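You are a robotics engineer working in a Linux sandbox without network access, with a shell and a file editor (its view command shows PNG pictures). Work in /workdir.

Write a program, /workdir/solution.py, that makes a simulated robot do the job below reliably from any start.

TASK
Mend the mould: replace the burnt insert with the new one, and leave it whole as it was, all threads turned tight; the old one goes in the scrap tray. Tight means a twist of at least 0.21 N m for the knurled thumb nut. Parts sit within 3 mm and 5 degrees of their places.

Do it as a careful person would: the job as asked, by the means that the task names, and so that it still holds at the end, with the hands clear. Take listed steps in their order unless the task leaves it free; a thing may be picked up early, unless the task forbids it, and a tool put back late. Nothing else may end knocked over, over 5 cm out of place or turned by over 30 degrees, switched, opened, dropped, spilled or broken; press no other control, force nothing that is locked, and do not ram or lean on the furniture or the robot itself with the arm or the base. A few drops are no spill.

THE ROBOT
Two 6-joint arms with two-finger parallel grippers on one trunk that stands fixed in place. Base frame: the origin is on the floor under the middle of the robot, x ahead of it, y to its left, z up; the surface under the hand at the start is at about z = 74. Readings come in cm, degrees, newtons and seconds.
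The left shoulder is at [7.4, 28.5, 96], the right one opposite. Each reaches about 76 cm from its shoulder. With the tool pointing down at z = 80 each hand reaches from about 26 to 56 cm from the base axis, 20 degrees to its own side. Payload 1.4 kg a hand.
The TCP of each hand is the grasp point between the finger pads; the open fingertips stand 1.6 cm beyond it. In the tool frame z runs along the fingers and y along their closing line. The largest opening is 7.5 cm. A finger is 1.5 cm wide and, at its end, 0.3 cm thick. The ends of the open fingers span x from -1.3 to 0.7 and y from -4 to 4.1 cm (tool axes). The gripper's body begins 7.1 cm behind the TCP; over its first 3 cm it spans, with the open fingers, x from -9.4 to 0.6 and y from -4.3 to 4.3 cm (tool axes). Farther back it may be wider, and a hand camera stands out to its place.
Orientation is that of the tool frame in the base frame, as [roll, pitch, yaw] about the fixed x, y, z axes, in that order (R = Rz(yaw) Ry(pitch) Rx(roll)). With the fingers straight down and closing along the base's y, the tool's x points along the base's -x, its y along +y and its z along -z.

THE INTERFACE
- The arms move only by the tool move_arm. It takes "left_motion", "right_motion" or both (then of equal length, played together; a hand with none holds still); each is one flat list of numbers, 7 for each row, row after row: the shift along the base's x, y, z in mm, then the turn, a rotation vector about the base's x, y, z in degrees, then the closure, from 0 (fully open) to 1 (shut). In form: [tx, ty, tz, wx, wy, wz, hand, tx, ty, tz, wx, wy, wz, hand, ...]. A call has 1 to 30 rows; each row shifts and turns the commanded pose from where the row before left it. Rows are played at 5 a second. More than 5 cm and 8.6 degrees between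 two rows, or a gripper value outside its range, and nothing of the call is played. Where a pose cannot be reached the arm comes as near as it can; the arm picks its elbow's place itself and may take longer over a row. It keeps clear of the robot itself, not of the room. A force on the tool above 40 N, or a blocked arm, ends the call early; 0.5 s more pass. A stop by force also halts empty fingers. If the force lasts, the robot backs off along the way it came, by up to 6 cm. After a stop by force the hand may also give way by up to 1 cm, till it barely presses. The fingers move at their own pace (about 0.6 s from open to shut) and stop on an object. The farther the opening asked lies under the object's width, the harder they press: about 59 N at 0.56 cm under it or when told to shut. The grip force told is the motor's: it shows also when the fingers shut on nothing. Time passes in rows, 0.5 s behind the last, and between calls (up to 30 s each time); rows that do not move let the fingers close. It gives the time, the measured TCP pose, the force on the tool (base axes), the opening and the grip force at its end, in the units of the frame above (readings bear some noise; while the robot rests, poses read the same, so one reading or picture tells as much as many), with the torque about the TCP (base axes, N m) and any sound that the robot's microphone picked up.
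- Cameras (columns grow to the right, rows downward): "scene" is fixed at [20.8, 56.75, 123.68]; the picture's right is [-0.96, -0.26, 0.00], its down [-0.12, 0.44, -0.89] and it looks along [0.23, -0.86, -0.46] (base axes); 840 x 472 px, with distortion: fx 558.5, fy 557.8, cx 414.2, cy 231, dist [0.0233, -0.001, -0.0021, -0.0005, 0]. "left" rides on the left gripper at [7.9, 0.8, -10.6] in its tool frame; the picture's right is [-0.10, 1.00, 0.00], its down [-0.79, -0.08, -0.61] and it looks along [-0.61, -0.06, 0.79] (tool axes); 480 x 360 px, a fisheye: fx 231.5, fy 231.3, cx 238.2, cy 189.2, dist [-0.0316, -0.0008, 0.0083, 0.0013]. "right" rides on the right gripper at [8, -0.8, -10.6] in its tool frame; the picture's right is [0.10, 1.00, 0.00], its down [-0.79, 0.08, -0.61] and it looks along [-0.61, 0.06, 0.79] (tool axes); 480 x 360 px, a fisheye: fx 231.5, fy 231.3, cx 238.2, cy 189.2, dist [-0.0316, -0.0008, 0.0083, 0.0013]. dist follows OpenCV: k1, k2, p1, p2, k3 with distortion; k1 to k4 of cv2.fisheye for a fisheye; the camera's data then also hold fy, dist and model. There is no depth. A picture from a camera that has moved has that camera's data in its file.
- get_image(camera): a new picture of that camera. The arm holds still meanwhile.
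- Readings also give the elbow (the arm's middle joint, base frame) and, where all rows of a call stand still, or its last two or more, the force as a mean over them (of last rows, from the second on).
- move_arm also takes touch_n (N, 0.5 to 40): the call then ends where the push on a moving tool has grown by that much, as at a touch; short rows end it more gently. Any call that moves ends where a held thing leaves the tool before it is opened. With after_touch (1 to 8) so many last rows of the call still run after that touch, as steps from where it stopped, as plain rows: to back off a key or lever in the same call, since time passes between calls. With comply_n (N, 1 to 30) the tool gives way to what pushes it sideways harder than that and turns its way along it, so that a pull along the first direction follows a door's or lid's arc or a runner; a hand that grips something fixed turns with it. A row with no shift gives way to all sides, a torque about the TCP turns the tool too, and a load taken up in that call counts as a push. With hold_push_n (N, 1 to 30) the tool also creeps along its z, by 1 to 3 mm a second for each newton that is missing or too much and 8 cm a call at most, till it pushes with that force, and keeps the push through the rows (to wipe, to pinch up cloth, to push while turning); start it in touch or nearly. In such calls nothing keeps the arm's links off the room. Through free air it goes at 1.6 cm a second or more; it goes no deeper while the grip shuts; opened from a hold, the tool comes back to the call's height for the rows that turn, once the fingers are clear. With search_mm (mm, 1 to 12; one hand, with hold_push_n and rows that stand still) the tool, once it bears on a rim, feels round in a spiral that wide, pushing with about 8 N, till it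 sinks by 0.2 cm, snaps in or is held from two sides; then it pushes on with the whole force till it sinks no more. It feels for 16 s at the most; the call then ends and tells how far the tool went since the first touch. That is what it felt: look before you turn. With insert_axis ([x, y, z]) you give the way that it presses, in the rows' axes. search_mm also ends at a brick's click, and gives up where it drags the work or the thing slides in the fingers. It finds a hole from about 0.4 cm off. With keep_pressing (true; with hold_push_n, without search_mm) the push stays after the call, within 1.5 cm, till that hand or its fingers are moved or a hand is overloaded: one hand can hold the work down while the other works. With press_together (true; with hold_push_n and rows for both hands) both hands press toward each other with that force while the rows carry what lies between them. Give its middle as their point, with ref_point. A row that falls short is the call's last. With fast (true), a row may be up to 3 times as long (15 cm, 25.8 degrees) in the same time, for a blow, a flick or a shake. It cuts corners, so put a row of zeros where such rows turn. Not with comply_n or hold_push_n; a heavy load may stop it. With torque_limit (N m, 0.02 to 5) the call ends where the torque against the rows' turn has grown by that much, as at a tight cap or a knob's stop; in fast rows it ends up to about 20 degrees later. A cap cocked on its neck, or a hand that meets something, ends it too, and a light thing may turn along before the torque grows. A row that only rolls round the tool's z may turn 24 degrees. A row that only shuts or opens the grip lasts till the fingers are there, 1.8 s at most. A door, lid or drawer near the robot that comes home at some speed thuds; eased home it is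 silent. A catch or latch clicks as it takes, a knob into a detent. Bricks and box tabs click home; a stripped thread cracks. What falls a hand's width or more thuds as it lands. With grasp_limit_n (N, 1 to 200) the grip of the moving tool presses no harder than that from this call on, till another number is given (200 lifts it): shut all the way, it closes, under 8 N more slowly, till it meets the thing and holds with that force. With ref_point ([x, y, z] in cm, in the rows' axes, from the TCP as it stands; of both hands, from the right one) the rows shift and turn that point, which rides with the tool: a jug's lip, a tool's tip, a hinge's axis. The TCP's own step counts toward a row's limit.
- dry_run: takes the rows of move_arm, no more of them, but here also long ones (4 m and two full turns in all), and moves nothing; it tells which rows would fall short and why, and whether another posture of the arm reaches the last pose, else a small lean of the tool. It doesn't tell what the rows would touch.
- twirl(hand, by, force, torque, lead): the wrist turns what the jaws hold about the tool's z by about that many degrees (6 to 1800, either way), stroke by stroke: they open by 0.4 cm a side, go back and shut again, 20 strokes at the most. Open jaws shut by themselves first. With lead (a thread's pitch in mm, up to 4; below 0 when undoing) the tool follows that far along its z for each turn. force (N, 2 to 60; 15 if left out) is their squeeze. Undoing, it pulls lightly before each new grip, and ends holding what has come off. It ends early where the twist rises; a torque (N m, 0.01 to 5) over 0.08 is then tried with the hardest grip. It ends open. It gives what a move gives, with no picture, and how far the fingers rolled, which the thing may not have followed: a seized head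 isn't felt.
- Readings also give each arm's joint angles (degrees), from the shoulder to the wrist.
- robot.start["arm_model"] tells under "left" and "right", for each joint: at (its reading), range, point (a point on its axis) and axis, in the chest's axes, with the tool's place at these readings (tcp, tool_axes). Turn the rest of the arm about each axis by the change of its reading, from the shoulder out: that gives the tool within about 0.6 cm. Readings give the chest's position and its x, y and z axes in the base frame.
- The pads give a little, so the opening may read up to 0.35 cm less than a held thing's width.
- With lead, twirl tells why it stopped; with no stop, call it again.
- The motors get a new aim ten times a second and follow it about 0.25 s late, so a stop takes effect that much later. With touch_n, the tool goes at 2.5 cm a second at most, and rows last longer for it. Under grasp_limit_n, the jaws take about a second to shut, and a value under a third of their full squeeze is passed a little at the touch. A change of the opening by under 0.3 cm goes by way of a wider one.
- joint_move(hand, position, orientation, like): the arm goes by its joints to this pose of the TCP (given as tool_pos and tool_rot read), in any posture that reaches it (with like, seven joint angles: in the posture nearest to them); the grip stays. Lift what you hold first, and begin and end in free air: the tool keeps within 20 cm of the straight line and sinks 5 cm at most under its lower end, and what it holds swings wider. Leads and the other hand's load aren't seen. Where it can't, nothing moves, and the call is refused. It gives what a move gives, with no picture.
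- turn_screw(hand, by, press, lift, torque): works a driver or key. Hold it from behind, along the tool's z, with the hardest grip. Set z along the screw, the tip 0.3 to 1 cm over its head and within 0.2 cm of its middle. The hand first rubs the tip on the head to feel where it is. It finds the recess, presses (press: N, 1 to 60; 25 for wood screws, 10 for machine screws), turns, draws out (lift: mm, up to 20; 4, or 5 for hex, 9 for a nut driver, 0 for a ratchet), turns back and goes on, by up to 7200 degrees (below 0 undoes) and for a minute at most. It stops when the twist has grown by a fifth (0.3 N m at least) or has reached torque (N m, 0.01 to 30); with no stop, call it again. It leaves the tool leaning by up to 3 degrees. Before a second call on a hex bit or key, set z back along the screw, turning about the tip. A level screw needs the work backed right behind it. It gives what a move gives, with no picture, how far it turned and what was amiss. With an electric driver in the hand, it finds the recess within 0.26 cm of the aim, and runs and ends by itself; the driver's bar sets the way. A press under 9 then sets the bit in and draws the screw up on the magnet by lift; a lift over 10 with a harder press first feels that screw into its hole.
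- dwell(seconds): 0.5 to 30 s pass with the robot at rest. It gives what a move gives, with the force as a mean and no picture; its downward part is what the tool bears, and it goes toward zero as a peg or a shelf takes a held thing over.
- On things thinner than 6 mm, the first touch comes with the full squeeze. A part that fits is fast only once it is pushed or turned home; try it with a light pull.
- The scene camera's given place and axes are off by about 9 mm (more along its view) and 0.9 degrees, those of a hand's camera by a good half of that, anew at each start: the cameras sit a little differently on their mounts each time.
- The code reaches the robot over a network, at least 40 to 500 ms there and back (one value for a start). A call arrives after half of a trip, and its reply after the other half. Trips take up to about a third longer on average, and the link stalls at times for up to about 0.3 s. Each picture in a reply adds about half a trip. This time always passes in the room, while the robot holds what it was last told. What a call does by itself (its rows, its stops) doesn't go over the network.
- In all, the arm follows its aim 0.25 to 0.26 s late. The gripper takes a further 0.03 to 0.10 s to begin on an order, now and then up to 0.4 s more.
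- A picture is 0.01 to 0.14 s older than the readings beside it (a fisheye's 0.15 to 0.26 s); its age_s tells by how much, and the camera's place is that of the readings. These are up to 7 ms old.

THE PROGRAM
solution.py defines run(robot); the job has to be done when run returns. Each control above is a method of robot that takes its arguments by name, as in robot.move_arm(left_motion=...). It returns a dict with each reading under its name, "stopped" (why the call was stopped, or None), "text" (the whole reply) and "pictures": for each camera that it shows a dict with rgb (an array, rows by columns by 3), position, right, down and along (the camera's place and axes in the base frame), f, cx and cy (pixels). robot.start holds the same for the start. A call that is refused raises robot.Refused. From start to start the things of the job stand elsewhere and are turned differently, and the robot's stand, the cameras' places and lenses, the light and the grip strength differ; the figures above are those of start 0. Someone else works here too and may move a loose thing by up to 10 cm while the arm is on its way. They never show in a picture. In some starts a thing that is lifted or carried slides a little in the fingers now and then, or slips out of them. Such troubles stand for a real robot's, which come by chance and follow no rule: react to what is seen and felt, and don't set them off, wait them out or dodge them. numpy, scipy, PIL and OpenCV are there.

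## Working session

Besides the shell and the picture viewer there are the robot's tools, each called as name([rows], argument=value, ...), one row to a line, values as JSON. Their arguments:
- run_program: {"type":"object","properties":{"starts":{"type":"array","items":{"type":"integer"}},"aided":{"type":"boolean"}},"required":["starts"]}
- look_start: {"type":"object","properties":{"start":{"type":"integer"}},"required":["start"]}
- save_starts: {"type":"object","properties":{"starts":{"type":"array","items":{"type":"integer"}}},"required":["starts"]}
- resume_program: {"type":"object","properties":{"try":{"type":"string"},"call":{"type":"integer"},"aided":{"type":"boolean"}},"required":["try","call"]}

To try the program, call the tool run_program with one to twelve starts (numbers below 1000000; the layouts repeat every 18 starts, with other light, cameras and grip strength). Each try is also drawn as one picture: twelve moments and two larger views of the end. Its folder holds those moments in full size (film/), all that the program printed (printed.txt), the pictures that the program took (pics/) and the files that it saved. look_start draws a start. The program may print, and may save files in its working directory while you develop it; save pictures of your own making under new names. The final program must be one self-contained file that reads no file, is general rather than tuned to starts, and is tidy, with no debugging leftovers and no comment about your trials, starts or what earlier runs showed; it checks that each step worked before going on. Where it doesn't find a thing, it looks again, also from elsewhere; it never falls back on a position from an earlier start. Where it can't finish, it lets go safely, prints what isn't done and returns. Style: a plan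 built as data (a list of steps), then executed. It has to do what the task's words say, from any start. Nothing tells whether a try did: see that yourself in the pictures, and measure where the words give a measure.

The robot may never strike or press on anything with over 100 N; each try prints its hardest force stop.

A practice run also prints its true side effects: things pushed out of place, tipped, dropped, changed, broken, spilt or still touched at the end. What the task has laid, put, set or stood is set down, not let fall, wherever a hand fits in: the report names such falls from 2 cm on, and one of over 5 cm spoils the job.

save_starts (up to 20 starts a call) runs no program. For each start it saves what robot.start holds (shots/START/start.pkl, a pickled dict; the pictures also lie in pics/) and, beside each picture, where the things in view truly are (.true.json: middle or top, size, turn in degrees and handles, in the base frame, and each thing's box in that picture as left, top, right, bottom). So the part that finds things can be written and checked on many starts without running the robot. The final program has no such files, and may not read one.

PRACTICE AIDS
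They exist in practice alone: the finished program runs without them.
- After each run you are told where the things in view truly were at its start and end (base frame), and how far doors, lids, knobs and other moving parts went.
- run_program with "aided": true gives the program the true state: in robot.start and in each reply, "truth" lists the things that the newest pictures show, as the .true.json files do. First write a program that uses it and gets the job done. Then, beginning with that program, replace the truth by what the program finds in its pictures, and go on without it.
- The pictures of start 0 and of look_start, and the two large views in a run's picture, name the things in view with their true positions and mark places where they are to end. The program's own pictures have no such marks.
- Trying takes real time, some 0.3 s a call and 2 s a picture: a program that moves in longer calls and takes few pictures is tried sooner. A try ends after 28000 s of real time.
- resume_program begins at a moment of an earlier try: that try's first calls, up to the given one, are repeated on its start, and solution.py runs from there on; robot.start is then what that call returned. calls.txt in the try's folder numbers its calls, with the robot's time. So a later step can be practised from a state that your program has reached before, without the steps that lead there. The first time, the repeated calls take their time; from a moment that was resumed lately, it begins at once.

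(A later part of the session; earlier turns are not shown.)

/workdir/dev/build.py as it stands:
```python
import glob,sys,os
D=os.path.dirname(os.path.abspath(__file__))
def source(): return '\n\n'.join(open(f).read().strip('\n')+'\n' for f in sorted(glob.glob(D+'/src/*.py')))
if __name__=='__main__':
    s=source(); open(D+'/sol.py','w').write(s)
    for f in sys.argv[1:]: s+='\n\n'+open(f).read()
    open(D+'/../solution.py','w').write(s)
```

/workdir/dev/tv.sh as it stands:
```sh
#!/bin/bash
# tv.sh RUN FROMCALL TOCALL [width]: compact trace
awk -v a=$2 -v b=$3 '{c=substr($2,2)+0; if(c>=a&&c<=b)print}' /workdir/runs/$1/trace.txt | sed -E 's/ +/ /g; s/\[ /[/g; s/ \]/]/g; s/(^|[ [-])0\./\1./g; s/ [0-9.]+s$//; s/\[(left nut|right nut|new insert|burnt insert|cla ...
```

```bash
cd /workdir/dev; cat src/70_job.py; cat x_dev.py mock.py
```

```text
# ---------------------------------------------------------------- the job

Swing = namedtuple("Swing", "arm grip low high")
LIGHT_SQUEEZE, RUNNING_TWIST, FIRM_TWIST, TIGHT_TWIST = 0.4, 0.19, 0.33, 0.45


class Mender(Worker):
    """The steps of the job. Each looks at how things stand, so it can be run again after a trouble,
    and raises Trouble unless it has seen that it worked."""

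    def __init__(self, robot):
        super().__init__(robot)
        self.biases = {}

    # ---- working at a stud

    def swing_for(self, nut):
        """The hand and grip that give the longest strokes round a nut's stud, and their ends."""
        home, yaws, best = self.scene.home(nut), span(180, 5), (0, None)
        for arm in self.arms:
            middle = arm.chain.bearing(home) - heading(home)
            easy = self.effort(arm, nut, self.on_stud(nut, middle + yaws, THREAD_LENGTH), NUT.grips) < 15
            for grip, usable in zip(NUT.grips, easy.T):
                runs = [list(run) for ok, run in itertools.groupby(range(len(yaws)), lambda i: usable[i]) if ok]
                low, high = yaws[max(runs, key=len)][[0, -1]] + (5, -5) if runs else (0, 0)
                low, high = max(low, (low + high) / 2 - 100), min(high, (low + high) / 2 + 100)
                swing = Swing(arm, grip, middle + low, middle + high)
                merit = high - low - (180 - lean(grip)) - 0.3 * norm(home[:2, 3] - arm.chain.points[0, :2])
                merit += 25 * (self.key(nut, swing) in self.biases)
                if merit > best[0] and high - low > 50:
                    best = merit, swing
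        if best[1] is None:
            raise Trouble(f"no hand can turn the {nut.name}")
        return best[1]

    @staticmethod
    def key(nut, swing):
        return nut, swing.arm, round(lean(swing.grip))

    def on_stud(self, nut, yaw, rise):
        return self.scene.home(nut) @ shift(z=rise) @ spin(yaw)

    def stroke(self, nut, swing, start, end, rise, press=0.0, lead=PITCH):
        """The aims of a stroke round the stud, which rises by lead for each turn."""
        yaws = np.linspace(start, end, int(abs(end - start) / 15) + 2)
        return swing.arm.aims(self.on_stud(nut, yaws, rise + (yaws - start) / 360 * lead) @ swing.grip, press)

    def swing_back(self, nut, swing, start, end, rise):
        arm, back = swing.arm, self.stroke(nut, swing, start, end, rise, lead=0)
        arm.move([back[0], 2 * NUT_RADIUS + 1.05, *back[1:], *arm.circling(back[-1], 0.25, 4)], 1.5, 17, fast=True)

    def study(self, nut, swing, start, end):
        """Look at the mould from along a stroke, so that the hand will keep to the stud's axis.
        Gives the views."""
        self.make_way(swing.arm)
        swing.arm.move([2 * NUT_RADIUS + PLAY])
        views = []
        for yaw in (start, (start + end) / 2, end):
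            self.travel(swing.arm, self.on_stud(nut, yaw, HOVER + THREAD_LENGTH) @ swing.grip)
            views.append(self.look(swing.arm))
        return views

    def check_nut(self, nut, swing, start, end):
        """How high the nut stands on its stud, as seen from along a stroke."""
        rises = [self.scene.measure_rise(view, nut) for view in self.study(nut, swing, start, end)]
        rises = [rise for rise in rises if rise is not None]
        if not rises:
            nut.doubt()
            raise Trouble(f"the {nut.name} is not seen on its stud")
        self.scene.put_home(nut, np.median(rises))
        return np.median(rises)

    def reach_for(self, nut, swing, start, end):
        """Bring the fingers round a nut on its stud, at the start of a stroke. Gives its rise."""
        rise = max(self.check_nut(nut, swing, end, start), 0)
        nut.pose = self.on_stud(nut, start, rise)
        self.approach(swing.arm, nut, swing.grip)
        return rise

    def learn_bias(self, nut, swing):
        """Note how far off the camera sees the clasped nut while the stud holds it in its true place."""
        truly, nut.fitted = nut.pose, False
        swing.arm.carry(nut, swing.grip)
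        view = self.look(swing.arm)
        if view.sure and view.hold_seen and not swing.arm.slid:
            self.biases[self.key(nut, swing)] = np.clip(gap(truly, nut.pose)[:3], -0.25, 0.25)
        swing.arm.carry(None)
        nut.note(truly, True)

    def run_off(self, nut):
        """Turn a nut up its stud till it can be lifted off, and stand it on the table."""
        arm, grip, low, high = swing = self.swing_for(nut)
        rise = self.reach_for(nut, swing, low, high)
        rise *= rise > 0.2
        for count in range(int(10 * 360 / (high - low))):
            self.clasp(arm, nut, grip)
            arm.move(self.stroke(nut, swing, low, high, rise, -0.15), 1.0, 16, fast=True)
            rise = min(rise + (high - low) / 360 * PITCH, THREAD_LENGTH)
            nut.pose = self.on_stud(nut, high, rise)
            if count == 1 and rise < 0.2:
                self.learn_bias(nut, swing)
            if rise > THREAD_LENGTH - 0.08 and self.lift(arm, nut, grip, 2.4):
                return self.park(arm)
            self.swing_back(nut, swing, high, low, rise)
            if count == 0:
                self.look(arm)
        raise Trouble(f"the {nut.name} does not come off")

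    def start_nut(self, nut, swing):
        """Set a loose nut on its stud and give it a first stroke. It is let go only if it stays on."""
        arm, grip, low, high = swing
        self.stand_up(nut)
        self.study(nut, swing, low, high)
        loose = self.on_stud(nut, high, THREAD_LENGTH)
        self.fetch(nut, loose[None], [0], [arm], grip[None])
        goal = shift(*self.biases.get(self.key(nut, swing), np.zeros(3))) @ loose
        self.seat(arm, goal, STUD_TIP_Z - NUT_Z - THREAD_LENGTH)
        held = swing._replace(grip=inverse(loose) @ goal @ inverse(arm.hold))
        arm.move(self.stroke(nut, held, high, low, THREAD_LENGTH, PRESS, 0), 1.0, 16, fast=True)
        self.look(arm, touching=True)
        miss = gap(loose, nut.pose)
        if norm(miss[:2]) > 0.45 or not -0.5 < miss[2] < 0.3:
            raise Trouble(f"the {nut.name} has left its stud")
        arm.carry(None)
        self.scene.put_home(nut, THREAD_LENGTH)
        self.swing_back(nut, swing, low, high, THREAD_LENGTH)

    def tighten(self, nut, swing, rise):
        """Turn on in small steps with the hardest grip. True once the twist is that of a tight nut,
        or is firm and grows no more because the fingers slip."""
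        arm, twists = swing.arm, []
        self.clasp(arm, nut, swing.grip)
        for yaw in np.arange(swing.high - 6, max(swing.high - 73, swing.low), -6):
            aim = arm.aims(self.on_stud(nut, yaw, rise) @ swing.grip)[0]
            arm.move([aim] * 4)
            twists.append(arm.twist)
            if twists[-1] > TIGHT_TWIST or len(twists) > 3 and min(twists[-4:]) > FIRM_TWIST:
                print(f"The {nut.name} is turned with {twists[-1]:.2f} N m.")
                self.open_up(arm, 2 * NUT_RADIUS + PLAY)
                return True
        self.swing_back(nut, swing, yaw, swing.high, rise)
        return False

    # ---- the steps

    def survey(self):
        for arm in self.arms[::-1]:
            self.rest(arm)
        for arm in self.arms:
            for y, tilt in ((34, -15), (24, -20), (40, -8)):
                self.travel(arm, shift(27, y * arm.outward, TABLE_Z + 18) @ hand_down(0, tilt))
                if arm.calibrate():
                    break
            self.rest(arm)
        for arm, goal in self.outlooks():
            self.look_from(arm, goal)
        if not self.scene.burnt.found:
            raise Trouble("no mould with a burnt insert is to be seen")
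        self.find(self.scene.spare)
        self.find(self.scene.tray)

    def unscrew(self, name):
        nut = self.scene.named(name)
        self.find(nut)
        if nut.fitted:
            self.run_off(nut)
        self.stand_up(nut)

    def lay_aside(self, name):
        self.stand_up(self.scene.named(name))

    def scrap(self, name):
        thing, tray = self.scene.named(name), self.scene.tray

        def in_tray():
            self.find(tray)
            self.find(thing)
            place = apply(inverse(tray.pose) @ thing.pose, thing.shape.middle)
            return np.abs(place[:2]).max() < 4.7 and place[2] < 3.3

        def places():
            x, y, yaw = grid(span(2, 1), span(2, 1), np.arange(0, 360, 15)).T
            inside = np.abs(apply(shift(x, y) @ spin(yaw), thing.shape.points)[..., :2]).max((1, 2)) < 4.5
            return (tray.pose @ shift(x, y, 0.4) @ spin(yaw))[inside], 1.5 * np.hypot(x, y)[inside]

        if in_tray():
            return
        _, arm, _, _, goal = self.fetch(thing, *places(), self.arms, thing.shape.grips)
        self.travel(arm, shift(z=5) @ goal @ inverse(arm.hold))
        if not self.scene.locate(self.look(arm), tray, least=FAIR - 0.1):
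            tray.doubt()
            raise Trouble("the scrap tray is not where it was")
        frames, costs = places()
        costs += self.effort(arm, thing, frames, inverse(arm.hold)[None])[:, 0] + 0.05 * norm(gap(goal, frames)[:, 3:])
        if not np.isfinite(costs).any():
            raise Trouble("the scrap tray is out of this hand's reach")
        self.set_down(arm, frames[costs.argmin()])
        if not in_tray():
            raise Trouble(f"the {thing.name} is not in the tray")

    def fit(self, name, entry):
        scene, thing = self.scene, self.scene.named(name)
        self.find(thing)
        if not scene.at_home(thing):
            leg = self.fetch(thing, scene.home(thing)[None], [0], self.arms, thing.shape.grips)
            self.seat(leg.arm, leg.goal, entry)
            self.let_go(leg.arm)
            self.find(thing)
            if not scene.at_home(thing):
                raise Trouble(f"the {thing.name} does not sit in its place")
        scene.put_home(thing)

    def screw_on(self, name):
        nut = self.scene.named(name)
        self.find(nut)
        arm, grip, low, high = swing = self.swing_for(nut)
        if nut.fitted:
            rise = self.reach_for(nut, swing, high, low)
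        else:
            self.start_nut(nut, swing)
            rise = THREAD_LENGTH
        for _ in range(int(10 * 360 / (high - low))):
            self.clasp(arm, nut, grip, LIGHT_SQUEEZE)
            press = PRESS if rise > THREAD_LENGTH - 0.2 else 0.1
            arm.move(self.stroke(nut, swing, high, low, rise, press), 1.0, 16, fast=True)
            rise, twist = max(rise - (high - low) / 360 * PITCH, 0.1), arm.twist
            self.swing_back(nut, swing, low, high, rise)
            if twist > RUNNING_TWIST and self.tighten(nut, swing, rise):
                if self.check_nut(nut, swing, high, low) < 0.22:
                    return
                self.run_off(nut)
                raise Trouble(f"the {nut.name} jammed on its way down")
        raise Trouble(f"the {nut.name} does not get tight")

    def withdraw(self):
        self.recover()
        for arm in self.arms:
            self.rest(arm)


Step = namedtuple("Step", "aim action arguments")
PLAN = [
    Step("find the mould, the new insert and the tray", Mender.survey, ()),
    Step("take off the right nut", Mender.unscrew, ("right nut",)),
    Step("take off the left nut", Mender.unscrew, ("left nut",)),
    Step("lift off the clamp bar", Mender.lay_aside, ("clamp bar",)),
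    Step("put the burnt insert in the scrap tray", Mender.scrap, ("burnt insert",)),
    Step("fit the new insert", Mender.fit, ("new insert", BLOCK_Z - SEAT_Z)),
    Step("put the clamp bar back", Mender.fit, ("clamp bar", STUD_TIP_Z - BAR_Z)),
    Step("screw the left nut tight", Mender.screw_on, ("left nut",)),
    Step("screw the right nut tight", Mender.screw_on, ("right nut",)),
    Step("take the hands away", Mender.withdraw, ()),
]
LET_GO = Step("let go", Mender.abandon, ())
ATTEMPTS = 10


def carry_out(mender, step, attempts=ATTEMPTS):
    for attempt in range(attempts):
        try:
            if attempt:
                mender.recover()
            step.action(mender, *step.arguments)
            return True
        except Trouble as trouble:
            print(f"Trying to {step.aim}: {trouble}.")
    return False


def run(robot):
    mender = Mender(robot)
    for number, step in enumerate(PLAN):
        if not carry_out(mender, step):
            if not carry_out(mender, PLAN[-1], 2):
                carry_out(mender, LET_GO, 1)
                carry_out(mender, PLAN[-1], 2)
            print("Not done: " + "; ".join(left.aim for left in PLAN[number:-1] or PLAN[-1:]) + ".")
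            return
    print("The mould is mended.")
# ---- development only: tracing, logging, resuming
import pickle,time,json,os,traceback,copy
np.set_printoptions(precision=2,suppress=True,linewidth=220)
DEV=dict(log=[],truth={},m=None,f=None,depth=0,n=0)
def tr(*a):
    m=DEV['m']
    if DEV['f']: print(f"{m.link.reply['time_s']:6.1f} c{DEV['n']}",'  '*DEV['depth']+' '.join(str(x) for x in a),file=DEV['f'],flush=True)
def dev_truth(thing):
    names={'right nut':'knurled thumb nut','left nut':'knurled thumb nut','new insert':'insert'}
    c=[t for t in DEV['truth'] if t['name']==names.get(thing.name,thing.name)]
    if not c or thing.pose is None: return ''
    sc=DEV['m'].scene; back=DEV.get('M',np.eye(4))@inverse(sc.mould.pose) if 'M' in DEV else np.eye(4)
    p=apply(back@thing.pose,thing.shape.middle); t=min(c,key=lambda t:norm(p-t['centre']))
    return f"[{thing.name} true {t['centre']} yaw {t['yaw']} tilt {t['tilt']} est-true {p-t['centre']} lean {lean(thing.pose):.1f}]"
_call=Link.call
def _logged(self,control,**k):
    o=_call(self,control,**k); DEV['log'].append((control,k,{a:b for a,b in o.items() if a!='pictures'})); DEV['n']+=1
    if o.get('truth'): DEV['truth']=o['truth']
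    ex=[l for l in o['text'].split('\n') if l and not l.startswith(('stops so far','left_','right_','chest','time_s','left joints','right joints','picture'))] if control!='get_image' else []
    if ex: tr('  !!',ex)
    return o
Link.call=_logged
def traced(cls,name,after=None,before=None):
    f=getattr(cls,name)
    def g(self,*a,**k):
        if before: tr(name,before(self,*a,**k)); DEV['depth']+=1
        try: r=f(self,*a,**k)
        finally:
            if before: DEV['depth']-=1
        if after:
            s=after(self,r,*a,**k)
            if s: tr(name,'->',s)
        return r
    setattr(cls,name,g)
def fs(f): return 'None' if f is None else f"{f.share:.2f}/{f.count}"
def pz(T): return f"{T[:3,3]} yaw {heading(T):.0f} tilt {-np.degrees(np.arcsin(T[2,0])):.0f}"
for n in('sight_mould','find_mould'):
    def keep(s,r,*a): DEV['fit']=r
    traced(Scene,n,keep)
KIND={ON_TABLE:'T',NEAR_TABLE:'N',IN_PLACE:'P',ASKEW:'A',LYING:'L'}
def _bf(s,r,view,thing,starts,sigma,*a): DEV['bf']=DEV.get('bf','')+(f" {KIND[sigma]}{r[0]:.2f}" if r[0] else '')
traced(Scene,'best_fit',_bf)
_look=Worker.look
def look(self,arm,**k):
    T,h=arm.tool,arm.hold; DEV['bf']=''; t=time.process_time(); v=_look(self,arm,**k)
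    DEV.setdefault('views',{})[DEV['n']]=(v.eye,[(x.name,x.pose) for x in self.scene.things()])
    tr('look',arm.side[0],pz(arm.tool),fs(DEV.get('fit')),gap(T,arm.tool),*(['hold',v.hold_seen,'SLID'*arm.slid,gap(h,arm.hold),dev_truth(arm.load)] if arm.load else []),f"{time.process_time()-t:.1f}s"); DEV['bf']=''
    return v
Worker.look=look
def _loc(s,r,view,thing,thorough=True,*a,**k):
    b,DEV['bf']=DEV['bf'],''
    return f"{thing.name} {'' if thorough else 'passing'} {r} {thing.grade:.2f} {'fitted'*thing.fitted} <{b}> {dev_truth(thing)}" if r or thorough else ''
traced(Scene,'locate',_loc)
def _mr(s,r,view,thing):
    b,DEV['bf']=DEV['bf'],''
    return f"{r if r is None else round(r,2)} {b} {dev_truth(thing)}"
traced(Scene,'measure_rise',_mr)
traced(Arm,'settle',lambda s,r,goal,*a:f"miss {gap(s.tool,goal)} lead {s.lead}")
traced(Arm,'calibrate',lambda s,r:f"{r} {s.mount[:3,3]}")
def lg(l): return f"{l.arm.side} cost {l.cost:.1f} from {pz(l.source@l.grip)} to {pz(l.goal@l.grip)} lean {lean(l.source):.0f}>{lean(l.goal):.0f}"
traced(Worker,'route',lambda s,r,thing,*a:f"{thing.name} direct {r[1]} {lg(r[0])}")
traced(Worker,'righting',lambda s,r,thing,*a:f"{thing.name} {lg(r)}")
traced(Mender,'learn_bias',lambda s,r,nut,sw:f"{s.biases.get(s.key(nut,sw))}")
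traced(Mender,'tighten',lambda s,r,nut,*a:f"{r} {dev_truth(nut)}",lambda s,*a:'')
traced(Worker,'wiggle',lambda s,r,arm,goal,*a:f"{a} {gap(goal,arm.tool@arm.hold)}")
traced(Worker,'lower',lambda s,r,arm,goal,*a:f"{np.array(a)} {r:.2f} off {gap(goal,arm.tool@arm.hold)} F {arm.read('contact_force')}")
traced(Worker,'lift',lambda s,r,arm,thing,*a:f"{r} {dev_truth(thing)}")
traced(Worker,'clasp',lambda s,r,arm,thing,*a:f"w {arm.width} {arm.read('grip_force')}N {dev_truth(thing)}")
traced(Worker,'approach',lambda s,r,arm,thing,grip:f"miss {gap(arm.tool,thing.pose@grip)}",lambda s,arm,thing,grip:thing.name)
traced(Worker,'set_down',None,lambda s,arm,goal:f"{arm.load.name} {pz(goal)}")
traced(Worker,'seat',None,lambda s,arm,*a:arm.load.name)
traced(Worker,'recover',None,lambda s:'')
traced(Mender,'swing_for',lambda s,r,nut:f"{r.arm.side} tilt {180-lean(r.grip):.0f} {r.low:.0f}..{r.high:.0f}")
def _play(s,r,aims,*a,**k):
    if (k.get('fast') or len(aims)==4) and s.read('grip_force')>5: return f"lag {gap(s.reading,s.aim)} yaw {heading(s.tool):.0f} z {s.reading[2,3]:.2f} F {s.read('contact_force')} T {s.twist:.2f} w {s.width}"
traced(Arm,'play',_play)
_init=Trouble.__init__
def _tinit(s,*a): _init(s,*a); tr('TROUBLE',*a)
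Trouble.__init__=_tinit
def dev_state(m):
    sc=m.scene; one=lambda t:(t.pose,t.fitted,t.home,t.grade)
    return dict(things={k:([one(t) for t in v] if isinstance(v,list) else one(v)) for k,v in vars(sc).items() if k!='bare'},bare=sc.bare.copy(),
        arms=[(a.mount,a.aim,a.lead,a.opening,list(a.misreading.seen)) for a in m.arms],M=DEV.get('M'),biases={(k[0].name,k[1].side,k[2]):v for k,v in m.biases.items()})
def dev_restore(m,s):
    sc=m.scene; sc.bare=s['bare']; del sc.inserts[len(s['things']['inserts']):]
    m.biases={(sc.named(k[0]),m.arms[k[1]=='left'],k[2]):v for k,v in s.get('biases',{}).items()}
    if s.get('M') is not None: DEV['M']=s['M']
    for k,v in s['things'].items():
        for t,x in zip(getattr(sc,k),v) if isinstance(v,list) else [(getattr(sc,k),v)]:
            t.pose,t.fitted,t.home,t.grade=x
            if np.ndim(t.grade): t.grade=float(t.pose is not None)
    if sc.spare.home is not None: sc.spare.home=sc.burnt.home
    for a,(a.mount,a.aim,a.lead,a.opening,seen) in ((a,x) for a,x in zip(m.arms,s['arms'])):
        if seen: a.misreading.seen=seen[:-1]; a.misreading.learn(*seen[-1])
class Proxy:
    def __init__(s,r,start): s.r=r; s.start=start; s.Refused=r.Refused
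    def __getattr__(s,n): return getattr(s.r,n)
def run(robot):
    first,last,start=0,len(PLAN),robot.start; states={}
    cfg=json.load(open('/workdir/dev/cfg.json')); last=cfg.get('last',last)
    if robot.start['time_s']>0:
        start,old=pickle.load(open(f"/workdir/runs/{cfg['from']}/states.pkl",'rb'))
        first=min(old,key=lambda k:abs(old[k][1]-robot.start['time_s'])); m=Mender(Proxy(robot,start)); m.link.reply=robot.start; dev_restore(m,old[first][2]); DEV['n']=old[first][0]
    else:
        m=Mender(robot)
        b=[t for t in start.get('truth',[]) if t['name']=='clamp bar']
        if b: DEV['M']=shift(*b[0]['centre'][:2],74)
    DEV['m']=m; DEV['f']=open('trace.txt','w')
    try:
        for i in range(first,last):
            states[i]=(DEV['n'],m.link.reply['time_s'],dev_state(m)); tr('STEP',i,PLAN[i].aim)
            if not carry_out(m,PLAN[i]): print('FAILED at',PLAN[i].aim); carry_out(m,PLAN[-1]); break
        else: states[last]=(DEV['n'],m.link.reply['time_s'],dev_state(m)); print('done')
    except Exception: tr(traceback.format_exc()); print(traceback.format_exc()[-400:])
    finally:
        pickle.dump((start,states),open('states.pkl','wb')); pickle.dump((start,DEV['log']),open('log.pkl','wb')); pickle.dump(DEV.get('views'),open('views.pkl','wb'))
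"""Offline smoke test: ideal perception, crude contact. python3 mock.py "[0,3]" """
import build,pickle,sys,time,json,glob; exec(build.source())
np.set_printoptions(precision=2,suppress=True,linewidth=200)
class V: sure=hold_seen=True
class R:
    class Refused(Exception): pass
    def __init__(s,st):
        s.start=st; s.r={k:v for k,v in st.items() if k!='pictures'}; s.cmd={}; s.t=0; s.n=0; s.thing=None; s.turn={}
    def move_arm(s,fast=False,**k):
        (key,rows),=k.items(); side=key[:-7]; arm=s.m.arms[side=='left']; rows=np.array(rows).reshape(-1,7); c=s.cmd.get(side,arm.reading)
        assert len(rows)<=30 and norm(rows[:,:3]).max()<=(150 if fast else 50) and norm(rows[:,3:6]).max()<=(25.8 if fast else 8.6)
        for x in rows: c=nudged(c,np.r_[x[:3]/10,x[3:6]])
        s.cmd[side]=c; q,ok=arm.chain.solve(c[None]); s.t+=.2*len(rows)+.8; s.n+=1
        T=c; o=(1-rows[-1,6])*7.5; th=s.thing; tw=.03
        if not ok[0]: print('   unreachable aim',c[:3,3],q)
        if th and o<s.w and th.shape is NUT and th.fitted|(arm.load is None):
            s.turn[th]=s.turn.get(th,0)+rows[:,5].sum()
            if s.turn[th]<0: tw=min(-s.turn[th]*.015,.5); s.turn[th]=max(s.turn[th],-33)
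        if arm.load:
            g,rise=arm.chain.yielding(q,apply(arm.hold,arm.load.shape.middle)); T=arm.chain.forward(q-g*arm.load.shape.weight)[0][0]
            P=T@arm.hold; H=s.m.scene.mould.pose@arm.load.home; at=norm(P[:2,3]-H[:2,3])<1.5
            floor=H[2,3]+(.76 if arm.load.shape is NUT else 0) if at else 74+.4*(norm(P[:2,3]-s.m.scene.tray.pose[:2,3])<5)
            if P[2,3]<floor and not arm.load.fitted: T=arm.chain.forward(q-g*(arm.load.shape.weight-(floor-P[2,3])/rise))[0][0]
            if arm.load.shape is NUT and arm.load.fitted and s.turn.get(th,0)<2180: T=arm.reading
        s.r[side+'_tool_pos']=T[:3,3]; s.r[side+'_tool_rot']=Rotation.from_matrix(T[:3,:3]).as_euler('xyz',degrees=True)
        j=np.array(s.r[side+'_joint angles']); j[arm.chain.used]=q[0]; s.r[side+'_joint angles']=j
        s.r['time_s']=s.t; s.r[side+'_width']=max(o,s.w-.05) if th else o; s.r[side+'_wrist_torque']=[0,0,tw]
        return dict(s.r,stopped=None,text='')
def look(self,arm,**k):
    if arm.load: arm.load.pose=arm.tool@arm.hold
    return V()
def loc(s,v,t,*a,**k):
    t.note(t.pose,t.home is not None and norm(gap(s.home(t),t.pose)[:3])<1); return True
Worker.look=look; Scene.locate=loc; Scene.vacant=lambda *a:True
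Scene.measure_rise=lambda s,v,t:max(r.turn.get(t,0),0)/360*PITCH
_c=Worker.clasp
def clasp(self,arm,thing,grip,*a): r.thing=thing; r.w=thing.shape.width(grip); _c(self,arm,thing,grip,*a)
Worker.clasp=clasp
import os; os.chdir('/tmp'); exec(open('/workdir/dev/x_dev.py').read().replace('_look','_look2').replace('def look(','def look2(').replace('Worker.look=look','Worker.look=look2')); V.eye=None
for s in eval(sys.argv[1]):
    st=pickle.load(open(f'/workdir/shots/{s}/start.pkl','rb')); r=R(st); r.m=m=Mender(r); sc=m.scene; T={}
    for f in glob.glob(f'/workdir/shots/{s}/**/*.true.json',recursive=True):
        d=json.load(open(f)); d=d if isinstance(d,list) else d['things']
        for t in d:
            if t['name']!='insert' or t['centre'][2]<77: T[t['name']]=t
    if 'insert' not in T or 'scrap tray' not in T: print(s,'incomplete'); continue
    P=lambda t:shift(*t['centre'][:2],74)@spin(t['yaw']+90)
    sc.set_mould(P(T['clamp bar'])); sc.burnt.home=sc.spare.home=sc.inserts.pop(1).home; sc.put_home(sc.burnt)
    sc.spare.note(P(T['insert'])); sc.tray.note(P(T['scrap tray'])); F=Heights.FLOOR; my=sc.mould.pose[1,3]
    sc.bare=(F[...,0]>17)&(F[...,0]<sc.mould.pose[0,3]+(20 if s in(15,3,10,17) else 14))&(F[...,1]>my-42)&(F[...,1]<47)|(F[...,0]>17)&(F[...,0]<72)&(F[...,1]>my+18)&(F[...,1]<47); sc.bare&=norm(F[...,:2]-(25.5,my+25))>2.3
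    t=time.time(); out=[]; DEV['m']=m; DEV['f']=open('/tmp/trace.txt','w')
    for step in PLAN[1:]:
        ok=carry_out(m,step); out.append(f"{ok}:{r.t:.0f}")
        if not ok: break
    print(s,*out,r.n,f"{time.time()-t:.0f}s")
```

```bash
cd /workdir/dev; cat ed.py; cat hn.py; cat build.py; sed -i "s/'SLID'\*arm.slid/'SLID'*bool(arm.slid)/; s/'fitted'\*thing.fitted/'fitted'*bool(thing.fitted)/" x_dev.py; python3 mock.py "[0,3]" 2>&1 | head -40
```

```text
import sys
def rep(f,a,b,n=1):
    p='/workdir/dev/'+f; s=open(p).read()
    assert s.count(a)>=1,(f,a[:60],'missing')
    assert n==0 or s.count(a)==n,(f,a[:60],s.count(a))
    open(p,'w').write(s.replace(a,b))
def between(f,a,b,new):
    p='/workdir/dev/'+f; s=open(p).read()
    i=s.index(a); j=s.index(b,i+1) if b else len(s)
    open(p,'w').write(s[:i]+new+s[j:])
"""offline harness: setup(run,call) -> scene with the poses known then, view (gripper masked), truth in the scene's frame"""
import build,sys,pickle,json,time,glob,functools; exec(build.source())
from sh import picmap
from PIL import Image
from sheet import sheet
np.set_printoptions(precision=2,suppress=True,linewidth=200)
@functools.lru_cache(2)
def data(run):
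    d=f'/workdir/runs/{run}/'; st,log=pickle.load(open(d+'log.pkl','rb'))
    return picmap(run),pickle.load(open(d+'views.pkl','rb')),st,log,pickle.load(open(d+'states.pkl','rb'))[1]
NAMES={'right nut':'knurled thumb nut','left nut':'knurled thumb nut','new insert':'insert'}
class A: pass
def setup(run,c):
    M,views,st,log,states=data(run); j=json.load(open(M[c][:-4]+'.json')); j['rgb']=np.array(Image.open(M[c]).convert('RGB')); v=View(j)
    v.eye,poses=views[c][:2]; side=log[c-1][1]['camera']; S=states[max(states)][2]; arm=A(); arm.side=side; arm.mount=S['arms'][side=='left'][0]; arm.tool=v.eye@inverse(arm.mount)
    r=next(o for _,_,o in log[c-1::-1] if side+'_width' in o); arm.width=r[side+'_width']; arm.force=r[side+'_grip_force']
    v.free&=~v.cover([apply(arm.tool,p) for p in gripper_pieces(side,arm.width)],1)
    sc=Scene(); P=dict(poses)
    if 'mould' not in P: return None
    sc.set_mould(P['mould']); sc.burnt.home=sc.spare.home=sc.inserts.pop(1).home
    for t in(sc.bar,*sc.nuts,sc.burnt,sc.spare,sc.tray):
        t.pose=None; t.doubt()
        if t.name in P: t.note(P[t.name],t.home is not None and norm(gap(P[t.name],sc.home(t))[:2])<.02)
    sc.bare=S['bare']
    fit=sc.sight_mould(v); v.sure=fit is not None; v.fit=fit
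    back=sc.mould.pose@inverse(S['M']); T=[]
    for t in log[c-1][2].get('truth',[]):
        if 'centre' in t: T.append(dict(t,at=apply(back,np.array(t['centre'],float))))
    return sc,v,arm,T
def err(t,T):
    p=apply(t.pose,t.shape.middle); c=[x for x in T if x['name']==NAMES.get(t.name,t.name)]
    if not c: return None,None
    x=min(c,key=lambda x:norm(x['at']-p)); return p-x['at'],x
def draw(v,things,k=1,box=None):
    im=cv2.resize(v.rgb.astype(np.uint8),None,fx=k,fy=k,interpolation=cv2.INTER_CUBIC)
    for t in things:
        for p in v.pixels(moved(t.pose,t.shape.visible(t.pose,v.eye[:3,3]))[:,:3]): cv2.circle(im,tuple(np.round((p+.5)*k-.5).astype(int).tolist()),1,(255,0,255),-1)
    return im
LAST=[]
_bf=Scene.best_fit
def bf(s,v,t,st,sig,tk):
    r=_bf(s,v,t,st,sig,tk); LAST.append(({ON_TABLE:'T',NEAR_TABLE:'N',IN_PLACE:'P',ASKEW:'A',LYING:'L'}[sig],round(float(r[0]),2))); return r
Scene.best_fit=bf
import glob,sys,os
D=os.path.dirname(os.path.abspath(__file__))
def source(): return '\n\n'.join(open(f).read().strip('\n')+'\n' for f in sorted(glob.glob(D+'/src/*.py')))
if __name__=='__main__':
    s=source(); open(D+'/sol.py','w').write(s)
    for f in sys.argv[1:]: s+='\n\n'+open(f).read()
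    open(D+'/../solution.py','w').write(s)
The left nut is turned with 0.50 N m.
The right nut is turned with 0.50 N m.
0 True:145 True:289 True:314 True:342 True:409 True:444 True:619 True:800 True:804 273 23s
The left nut is turned with 0.50 N m.
The right nut is turned with 0.50 N m.
3 True:145 True:311 True:339 True:398 True:436 True:475 True:658 True:840 True:844 308 22s
```

```bash
cd /workdir/dev; (for s in 1 2 4 5 6 7 8 9; do python3 mock.py "[$s]" 2>&1 | grep -v "is turned" | head -8; done) > /tmp/a.txt & (for s in 10 11 12 13 14 15 16 17; do python3 mock.py "[$s]" 2>&1 | grep -v "is turned" | head -8; done) > /tmp/b.txt; wait; cat /tmp/a.txt /tmp/b.txt
```

```text
1 True:146 True:304 True:333 True:361 True:425 True:460 True:651 True:838 True:842 296 17s
2 True:145 True:292 True:320 True:353 True:420 True:454 True:641 True:829 True:832 281 17s
4 True:145 True:292 True:322 True:355 True:392 True:427 True:615 True:802 True:806 271 6s
5 incomplete
6 True:145 True:291 True:320 True:355 True:397 True:434 True:620 True:807 True:810 272 6s
7 True:145 True:291 True:321 True:354 True:398 True:436 True:622 True:809 True:813 273 6s
8 True:145 True:303 True:332 True:390 True:458 True:492 True:683 True:869 True:873 308 36s
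9 True:145 True:287 True:312 True:369 True:444 True:479 True:651 True:832 True:837 286 37s
   unreachable aim [ 31.54 -23.74 102.97] [[11.67  6.99 86.2  85.5  89.68 11.76]]
10 True:146 True:312 True:340 True:368 True:435 True:475 True:659 True:841 True:845 306 17s
11 True:145 True:303 True:333 True:391 True:458 True:492 True:683 True:870 True:874 308 38s
12 True:144 True:303 True:332 True:360 True:396 True:431 True:623 True:809 True:813 286 6s
13 True:145 True:291 True:321 True:354 True:396 True:434 True:621 True:807 True:811 272 9s
14 incomplete
15 True:145 True:300 True:329 True:387 True:432 True:467 True:656 True:843 True:847 294 22s
16 True:145 True:304 True:334 True:362 True:427 True:462 True:654 True:840 True:844 296 19s
   unreachable aim [ 30.79 -24.6  102.67] [[10.27  5.6  88.32 85.5  89.57 10.25]]
17 True:145 True:311 True:339 True:397 True:437 True:477 True:660 True:842 True:846 308 26s
```

```bash
cd /workdir/dev; ls ../runs | tail -32 | tr '\n' ' '; cat h4.py | head -40; grep -h "look.*hold" ../runs/013_start109/trace.txt | head -30 | cut -c1-260
```

```text
011_start3 011_start7 012_start0 012_start10 012_start15 012_start16 012_start3 012_start7 013_start109 013_start110 013_start112 013_start113 013_start114 013_start116 013_start117 013_start119 013_start120 013_start121 013_start122 013_start125 014_start126 014_start127 014_start128 014_start130 014_start131 014_start132 014_start133 014_start134 014_start137 014_start138 014_start139 014_start142 import build,pickle,sys; exec(build.source())
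np.set_printoptions(precision=2,suppress=True,linewidth=200)
st=pickle.load(open('/workdir/shots/0/start.pkl','rb')); ch=Chain(st,'right')
for T,com,obs in ((shift(43.5,-17,82.5)@hand_down(0,8),(0.2,0,2.0),(0.45,0.14,0.85,0.5,-0.8,-0.1)),(shift(47.5,-17.1,84.5)@hand_down(90,8),(0.2,0,2.6),(0.55,0.07,1.17,0.1,-1.7,0)),(shift(43,-11.2,82.4)@hand_down(0,20),(0.2,0,2.0),(1.17,0.58,1.5,1.35,-2.8,0.1))):
    q=ch.solve(T[None])[0][0]; J=ch.forward(q)[1]; F=np.array([0,0,4.]); W=np.r_[F,np.cross(T[:3,:3]@com/100,F)]
    tau=(J*np.array([.01/RAD]*3+[1]*3)[:,None]).T@W
    print('tau',tau,'dq obs',np.linalg.solve(J,obs),'K',tau/np.linalg.solve(J,obs)/RAD)
    for K in ([80,80,80,10,10,10],[80,80,80,20,10,10]): print('   ',J@(tau/K/RAD),obs)
 117.2 c58 look r [ 47.59 -24.2   81.53] yaw 108 tilt 10 0.91/194 [-0.06  0.1  -0.03 -0.03 -0.02 -0.02] hold True [ 0.04  0.03  0.05 -0.1  -0.07  0.02] [right nut true [47.5, -24.8, 80.3] yaw -53.0 tilt 0 est-true [-0.03  0.07 -0.12] lean 0.1]  0.2s
 223.8 c89 look r [ 47.65 -24.08  84.52] yaw 109 tilt 10 0.87/235 [ 0.   -0.05 -0.    0.04  0.04  0.09] hold True [-0.08  0.03 -0.01  0.21  0.02 -0.03] [right nut true [47.5, -24.7, 83.3] yaw -57.0 tilt 0 est-true [ 0.05 -0.   -0.08] lean 0.4]  0.3s
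 227.7 c91   look r [ 48.26 -34.3   81.16] yaw 94 tilt 10 None [0. 0. 0. 0. 0. 0.] hold True [ 0.   -0.   -0.02  0.11  0.06 -0.02] [right nut true [48.4, -34.6, 79.9] yaw -71.0 tilt 0 est-true [-0.09 -0.3  -0.02] lean 0.7]  0.2s
 293.4 c118 look l [47.34  1.38 81.23] yaw 63 tilt 10 0.90/189 [-0.3   0.03 -0.29  0.36  0.58 -0.06] hold True [-0.22 -0.04 -0.16  0.16 -0.   -0.03] [left nut true [47.5, 0.8, 80.3] yaw -51.0 tilt 0 est-true [ 0.05  0.07 -0.14] lean 0.1]  0.2s
 400.8 c149 look l [47.33  1.65 84.13] yaw 63 tilt 10 0.92/224 [-0.25  0.02 -0.25  0.3   0.36 -0.13] hold True [-0.14 -0.02 -0.07  0.06  0.01 -0.01] [left nut true [47.4, 0.9, 82.9] yaw -56.0 tilt 0 est-true [0.01 0.05 0.01] lean 0.3]  0.2s
 405.4 c151   look l [34.12  1.92 80.98] yaw 49 tilt 10 0.93/166 [ 0.11  0.32 -0.09 -0.01 -0.14  0.26] hold True [ 0.01  0.01 -0.02  0.17 -0.04 -0.03] [left nut true [34.2, 1.1, 79.8] yaw -70.0 tilt 0 est-true [ 0.06 -0.01 -0.04] lean 0.5]  0.2s
 438.5 c165 look r [ 47.66 -11.25  85.19] yaw 90 tilt 8 0.87/230 [ 0.02 -0.06 -0.13 -0.04  0.22 -0.02] hold True [-0.05  0.04 -0.02 -0.09 -0.01 -0.03] [clamp bar true [47.6, -12.0, 83.3] yaw -90.0 tilt 0 est-true [0.01 0.03 0.  ] lean 0.1]  0.3s
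 443.0 c167   look r [ 30.14 -18.45  82.25] yaw 90 tilt 9 0.95/420 [ 0.05 -0.28 -0.24  0.02 -0.14 -0.08] hold True [ 0.03 -0.01  0.22  0.07  0.29 -0.04] [clamp bar true [30.2, -19.2, 80.0] yaw -90.0 tilt 1 est-true [-0.02 -0.04  0.15] lean 1.0]  0.4s
 475.6 c181 look r [ 43.09 -10.92  83.24] yaw -0 tilt 20 0.95/342 [-0.05 -0.02 -0.09  0.12  0.12 -0.01] hold True [-0.1   0.04  0.21  0.08  1.37  0.14] [burnt insert true [44.4, -11.9, 81.3] yaw -90.0 tilt 0 est-true [ 0.24 -0.01 -0.11] lean 1.2]  0.3s
 480.5 c183 look r [42.04 12.61 85.68] yaw 50 tilt 21 0.97/102 [-0.   -0.35 -0.14 -0.21  0.17 -0.05] hold True [ 0.01 -0.    0.01  0.06 -0.11 -0.07] [burnt insert true [42.8, 12.7, 83.6] yaw -40.0 tilt 1 est-true [0.09 0.12 0.07] lean 0.7]  0.3s
 483.5 c185   look r [42.83 13.52 83.26] yaw 50 tilt 22 None [0. 0. 0. 0. 0. 0.] hold True [-0.    0.    0.    0.   -0.01 -0.02] [burnt insert true [43.5, 13.7, 81.2] yaw -39.0 tilt 2 est-true [0.17 0.07 0.06] lean 1.0]  0.2s
 524.8 c198 look r [ 38.11 -32.45  80.38] yaw -58 tilt 8 0.99/159 [-0.01 -0.08 -0.1  -0.07  0.19 -0.23] hold True [-0.03  0.06 -0.02 -0.35 -0.18  0.63] [new insert true [38.2, -33.6, 78.5] yaw 32.0 tilt 0 est-true [ 0.1   0.04 -0.12] lean 0.7]  0.2s
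 528.3 c200   look r [ 40.25 -33.94  82.75] yaw -89 tilt 8 None [0. 0. 0. 0. 0. 0.] hold True [ 0.02 -0.03 -0.    0.35  0.02 -0.31] [new insert true [40.4, -34.8, 80.8] yaw 1.0 tilt 1 est-true [ 0.01 -0.23 -0.05] lean 0.4]  0.3s
 559.2 c213 look r [ 40.29 -35.07  80.38] yaw 90 tilt 8 None [0. 0. 0. 0. 0. 0.] hold True [ 0.01  0.06 -0.04 -0.2  -0.21  0.01] [new insert true [40.4, -35.2, 78.3] yaw 0.0 tilt 0 est-true [-0.03 -0.08  0.03] lean 0.5]  0.2s
 565.5 c215   look r [ 43.91 -11.07  84.17] yaw -0 tilt 9 0.97/358 [ 0.08 -0.14  0.03 -0.08 -0.09 -0.08] hold True [ 0.02 -0.01  0.02  0.31  0.04 -0.08] [new insert true [44.6, -12.1, 82.2] yaw -90.0 tilt 0 est-true [ 0.13  0.07 -0.09] lean 0.8]  0.2s
 572.6 c218   look r [ 43.63 -10.91  82.57] yaw -0 tilt 8 0.96/355 [-0.06  0.1  -0.03 -0.14 -0.    0.16] hold True [-0.   -0.04 -0.    0.45 -0.05 -0.13] [new insert true [44.3, -11.9, 80.6] yaw -90.0 tilt 0 est-true [ 0.14 -0.02 -0.1 ] lean 0.7]  0.4s
 580.7 c222   look r [ 43.77 -11.02  79.96] yaw -1 tilt 8 0.97/341 [ 0.1  -0.07  0.05  0.   -0.   -0.1 ] hold True [ 0.01  0.03 -0.01 -0.4   0.05  0.13] [new insert true [44.4, -12.0, 78.0] yaw -90.0 tilt 1 est-true [ 0.17  0.01 -0.1 ] lean 0.5]  0.2s
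 649.0 c253 look r [ 35.95 -23.42  80.23] yaw 93 tilt 7 0.97/375 [-0.03 -0.05 -0.07 -0.07  0.07 -0.06] hold True [-0.3   0.03  0.14 -0.25  0.54  0.01] [clamp bar true [35.6, -17.6, 78.3] yaw -87.0 tilt 1 est-true [ 0.35 -6.24  0.04] lean 1.4]  0.2s
 653.5 c255   look r [ 47.58 -12.27  85.99] yaw 90 tilt 7 0.90/258 [-0.05 -0.15  0.04 -0.2   0.22 -0.08] hold True [-0.12  0.   -0.02 -0.1  -1.07  0.04] [clamp bar true [47.6, -6.4, 84.1] yaw -90.0 tilt 1 est-true [-0.02 -6.14  0.04] lean 0.6]  0.3s
 663.8 c259   look r [ 47.51 -11.79  84.33] yaw 90 tilt 7 0.85/245 [ 0.04  0.17  0.01  0.22 -0.41  0.16] hold True [ 0.07 -0.02 -0.08  0.21  1.72 -0.29] [clamp bar true [47.5, -5.9, 82.4] yaw -90.0 tilt 1 est-true [ 0.01 -6.2   0.14] lean 2.1]  0.7s
 668.3 c261   look r [ 47.48 -11.81  84.37] yaw 89 tilt 9 0.86/254 [-0.03 -0.04 -0.05  0.03  0.25 -0.04] hold True [-0.    0.01  0.03  0.11 -0.11  0.05] [clamp bar true [47.5, -5.9, 82.6] yaw -90.0 tilt 1 est-true [-0.05 -6.16 -0.02] lean 0.2]  0.3s
 671.5 c263   look r [ 47.58 -11.88  83.79] yaw 89 tilt 9 0.86/246 [ 0.11 -0.17  0.06  0.06  0.06 -0.15] hold True [ 0.51  0.01 -0.24 -0.59 -1.15  0.32] [clamp bar true [47.6, -6.0, 82.0] yaw -91.0 tilt 1 est-true [-0.03 -6.7   0.16] lean 1.1]  0.3s
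 676.2 c265   look r [ 47.36 -10.83  83.89] yaw 90 tilt 8 0.84/245 [-0.05  0.11  0.01 -0.05 -0.09  0.13] hold True [-0.01 -0.02  0.03  0.16 -0.06 -0.2 ] [clamp bar true [47.3, -4.9, 82.1] yaw -90.0 tilt 1 est-true [ 0.06 -6.76  0.13] lean 0.6]  0.3s
 682.5 c267   look r [ 47.46 -10.77  83.82] yaw 90 tilt 9 0.86/254 [-0.02  0.08 -0.01  0.09  0.08  0.07] hold True [ 0.01  0.01  0.03  0.09 -0.17  0.08] [clamp bar true [47.4, -4.9, 82.1] yaw -90.0 tilt 1 est-true [ 0.04 -6.7   0.03] lean 1.1]  0.2s
 687.7 c269   look r [ 47.45 -10.79  83.82] yaw 90 tilt 9 0.84/244 [ 0.02 -0.06 -0.02  0.05 -0.05 -0.15] hold True [-0.59  0.01  0.15 -0.12 -0.44 -0.05] [clamp bar true [47.4, -4.9, 82.1] yaw -90.0 tilt 1 est-true [ 0.03 -6.13 -0.03] lean 1.5]  0.2s
 696.8 c273   look r [ 47.47 -11.73  84.31] yaw 90 tilt 7 0.85/243 [-0.03 -0.01 -0.01 -0.25 -0.01  0.11] hold True [ 0.   -0.    0.03  0.1  -0.04  0.15] [clamp bar true [47.4, -5.9, 82.3] yaw -90.0 tilt 1 est-true [ 0.06 -6.13  0.2 ] lean 0.4]  0.2s
 699.9 c275   look r [ 47.71 -11.5   84.18] yaw 90 tilt 7 0.86/239 [ 0.09 -0.14 -0.   -0.11  0.06 -0.05] hold True [-0.    0.01 -0.02 -0.23 -0.09 -0.12] [clamp bar true [47.7, -5.6, 82.2] yaw -90.0 tilt 1 est-true [ 0.01 -6.19  0.19] lean 0.1]  0.2s
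 704.6 c277   look r [ 47.32 -11.44  84.04] yaw 90 tilt 8 0.86/251 [-0.04  0.09  0.03  0.22 -0.01 -0.03] hold True [ 0.01 -0.01  0.02  0.3   0.13  0.05] [clamp bar true [47.3, -5.6, 82.2] yaw -90.0 tilt 1 est-true [ 0.   -6.11  0.05] lean 0.5]  0.3s
 710.8 c279   look r [ 47.36 -11.37  83.98] yaw 90 tilt 8 0.82/243 [-0.03  0.11 -0.01  0.16 -0.04  0.03] hold True [-0.02  0.   -0.01 -0.04 -0.62  0.1 ] [clamp bar true [47.3, -5.5, 82.1] yaw -90.0 tilt 0 est-true [ 0.03 -6.14  0.1 ] lean 1.4]  0.3s
 716.1 c281   look r [ 47.41 -11.37  84.04] yaw 90 tilt 8 0.84/246 [ 0.01 -0.    0.01 -0.13 -0.06  0.16] hold True [ 0.04 -0.    0.02  0.09  1.03 -0.17] [clamp bar true [47.3, -5.5, 82.2] yaw -90.0 tilt 0 est-true [ 0.08 -6.14  0.03] lean 0.2]  0.2s
```

```bash
cd /workdir/dev; ./tv.sh 013_start109 240 256 230 | head -30
```

```text
c240 locate -> True clamp bar:0.86/95 [T [30.2, -19.1, 76.0] yaw -90.0 tilt 0 est-true [-.01 -.01 .02] lean .1]
c240 look r [34.32 -8.37 95.82] yaw 15 tilt -5 .94/409 [.09 -.11 -.01 -.05 -.09 -.04]
c240 route -> clamp bar right cost .0 direct True from [30.17 -18.27 77.79] yaw 90 tilt 8 to [47.51 -11.26 82.04] yaw 90 tilt 8
c240 approach clamp bar
c243 locate -> True clamp bar:0.79/45 [T [35.5, -17.3, 76.0] yaw -87.0 tilt 0 est-true [.35 -6.92 -.05] lean .0]
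c243 look r [30.34 -18.28 81.26] yaw 90 tilt 8 .97/428 [-. -.03 .02 -.1 -.09 .14]
c243 locate -> True clamp bar:0.75/43 clamp bar:0.79/45 [T [35.5, -17.3, 76.0] yaw -87.0 tilt 0 est-true [.35 -6.92 -.05] lean .0]
c243 TROUBLE the clamp bar has been moved
c243 recover 
c244 route -> clamp bar right cost .0 direct True from [35.8 -23.41 77.72] yaw 92 tilt 8 to [47.51 -11.26 82.04] yaw 90 tilt 8
c244 approach clamp bar
c247 look r [35.6 -23.4 81.02] yaw 92 tilt 8 .98/337 [-.01 .09 -.02 .04 .01 .06]
c247 locate -> True clamp bar:0.70/65 clamp bar:0.70/65 [T [35.5, -17.3, 76.0] yaw -87.0 tilt 0 est-true [.32 -6.64 -.] lean .1]
c248 settle -> miss [-.09 -.03 .04 -.2 .31 .2] lead [-.04 -.02 .02 -.1 .16 .1]
c249 look r [35.88 -23.15 80.94] yaw 92 tilt 8 .98/336 [.02 -.05 .01 -.02 .01 -.04]
c249 locate -> True clamp bar:0.69/64 clamp bar:0.69/64 [T [35.5, -17.3, 76.0] yaw -87.0 tilt 0 est-true [.31 -6.61 -.03] lean .1]
c250 approach -> miss [.02 .06 -. . -.17 -.09]
c251 clasp -> w 1.17 43.9N [T [35.5, -17.3, 76.0] yaw -87.0 tilt 0 est-true [.31 -6.61 -.03] lean .1]
c253 look r [35.95 -23.42 80.23] yaw 93 tilt 7 .97/375 [-.03 -.05 -.07 -.07 .07 -.06] hold True [-.3 .03 .14 -.25 .54 .01] [T [35.6, -17.6, 78.3] yaw -87.0 tilt 1 est-true [.35 -6.24 .04] lean 1.4]
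c253 lift -> True [T [35.6, -17.6, 78.3] yaw -87.0 tilt 1 est-true [.35 -6.24 .04] lean 1.4]
c253 seat clamp bar
c255 look r [47.58 -12.27 85.99] yaw 90 tilt 7 .90/258 [-.05 -.15 .04 -.2 .22 -.08] hold True [-.12 . -.02 -.1 -1.07 .04] [T [47.6, -6.4, 84.1] yaw -90.0 tilt 1 est-true [-.02 -6.14 .04] lean .6]
```

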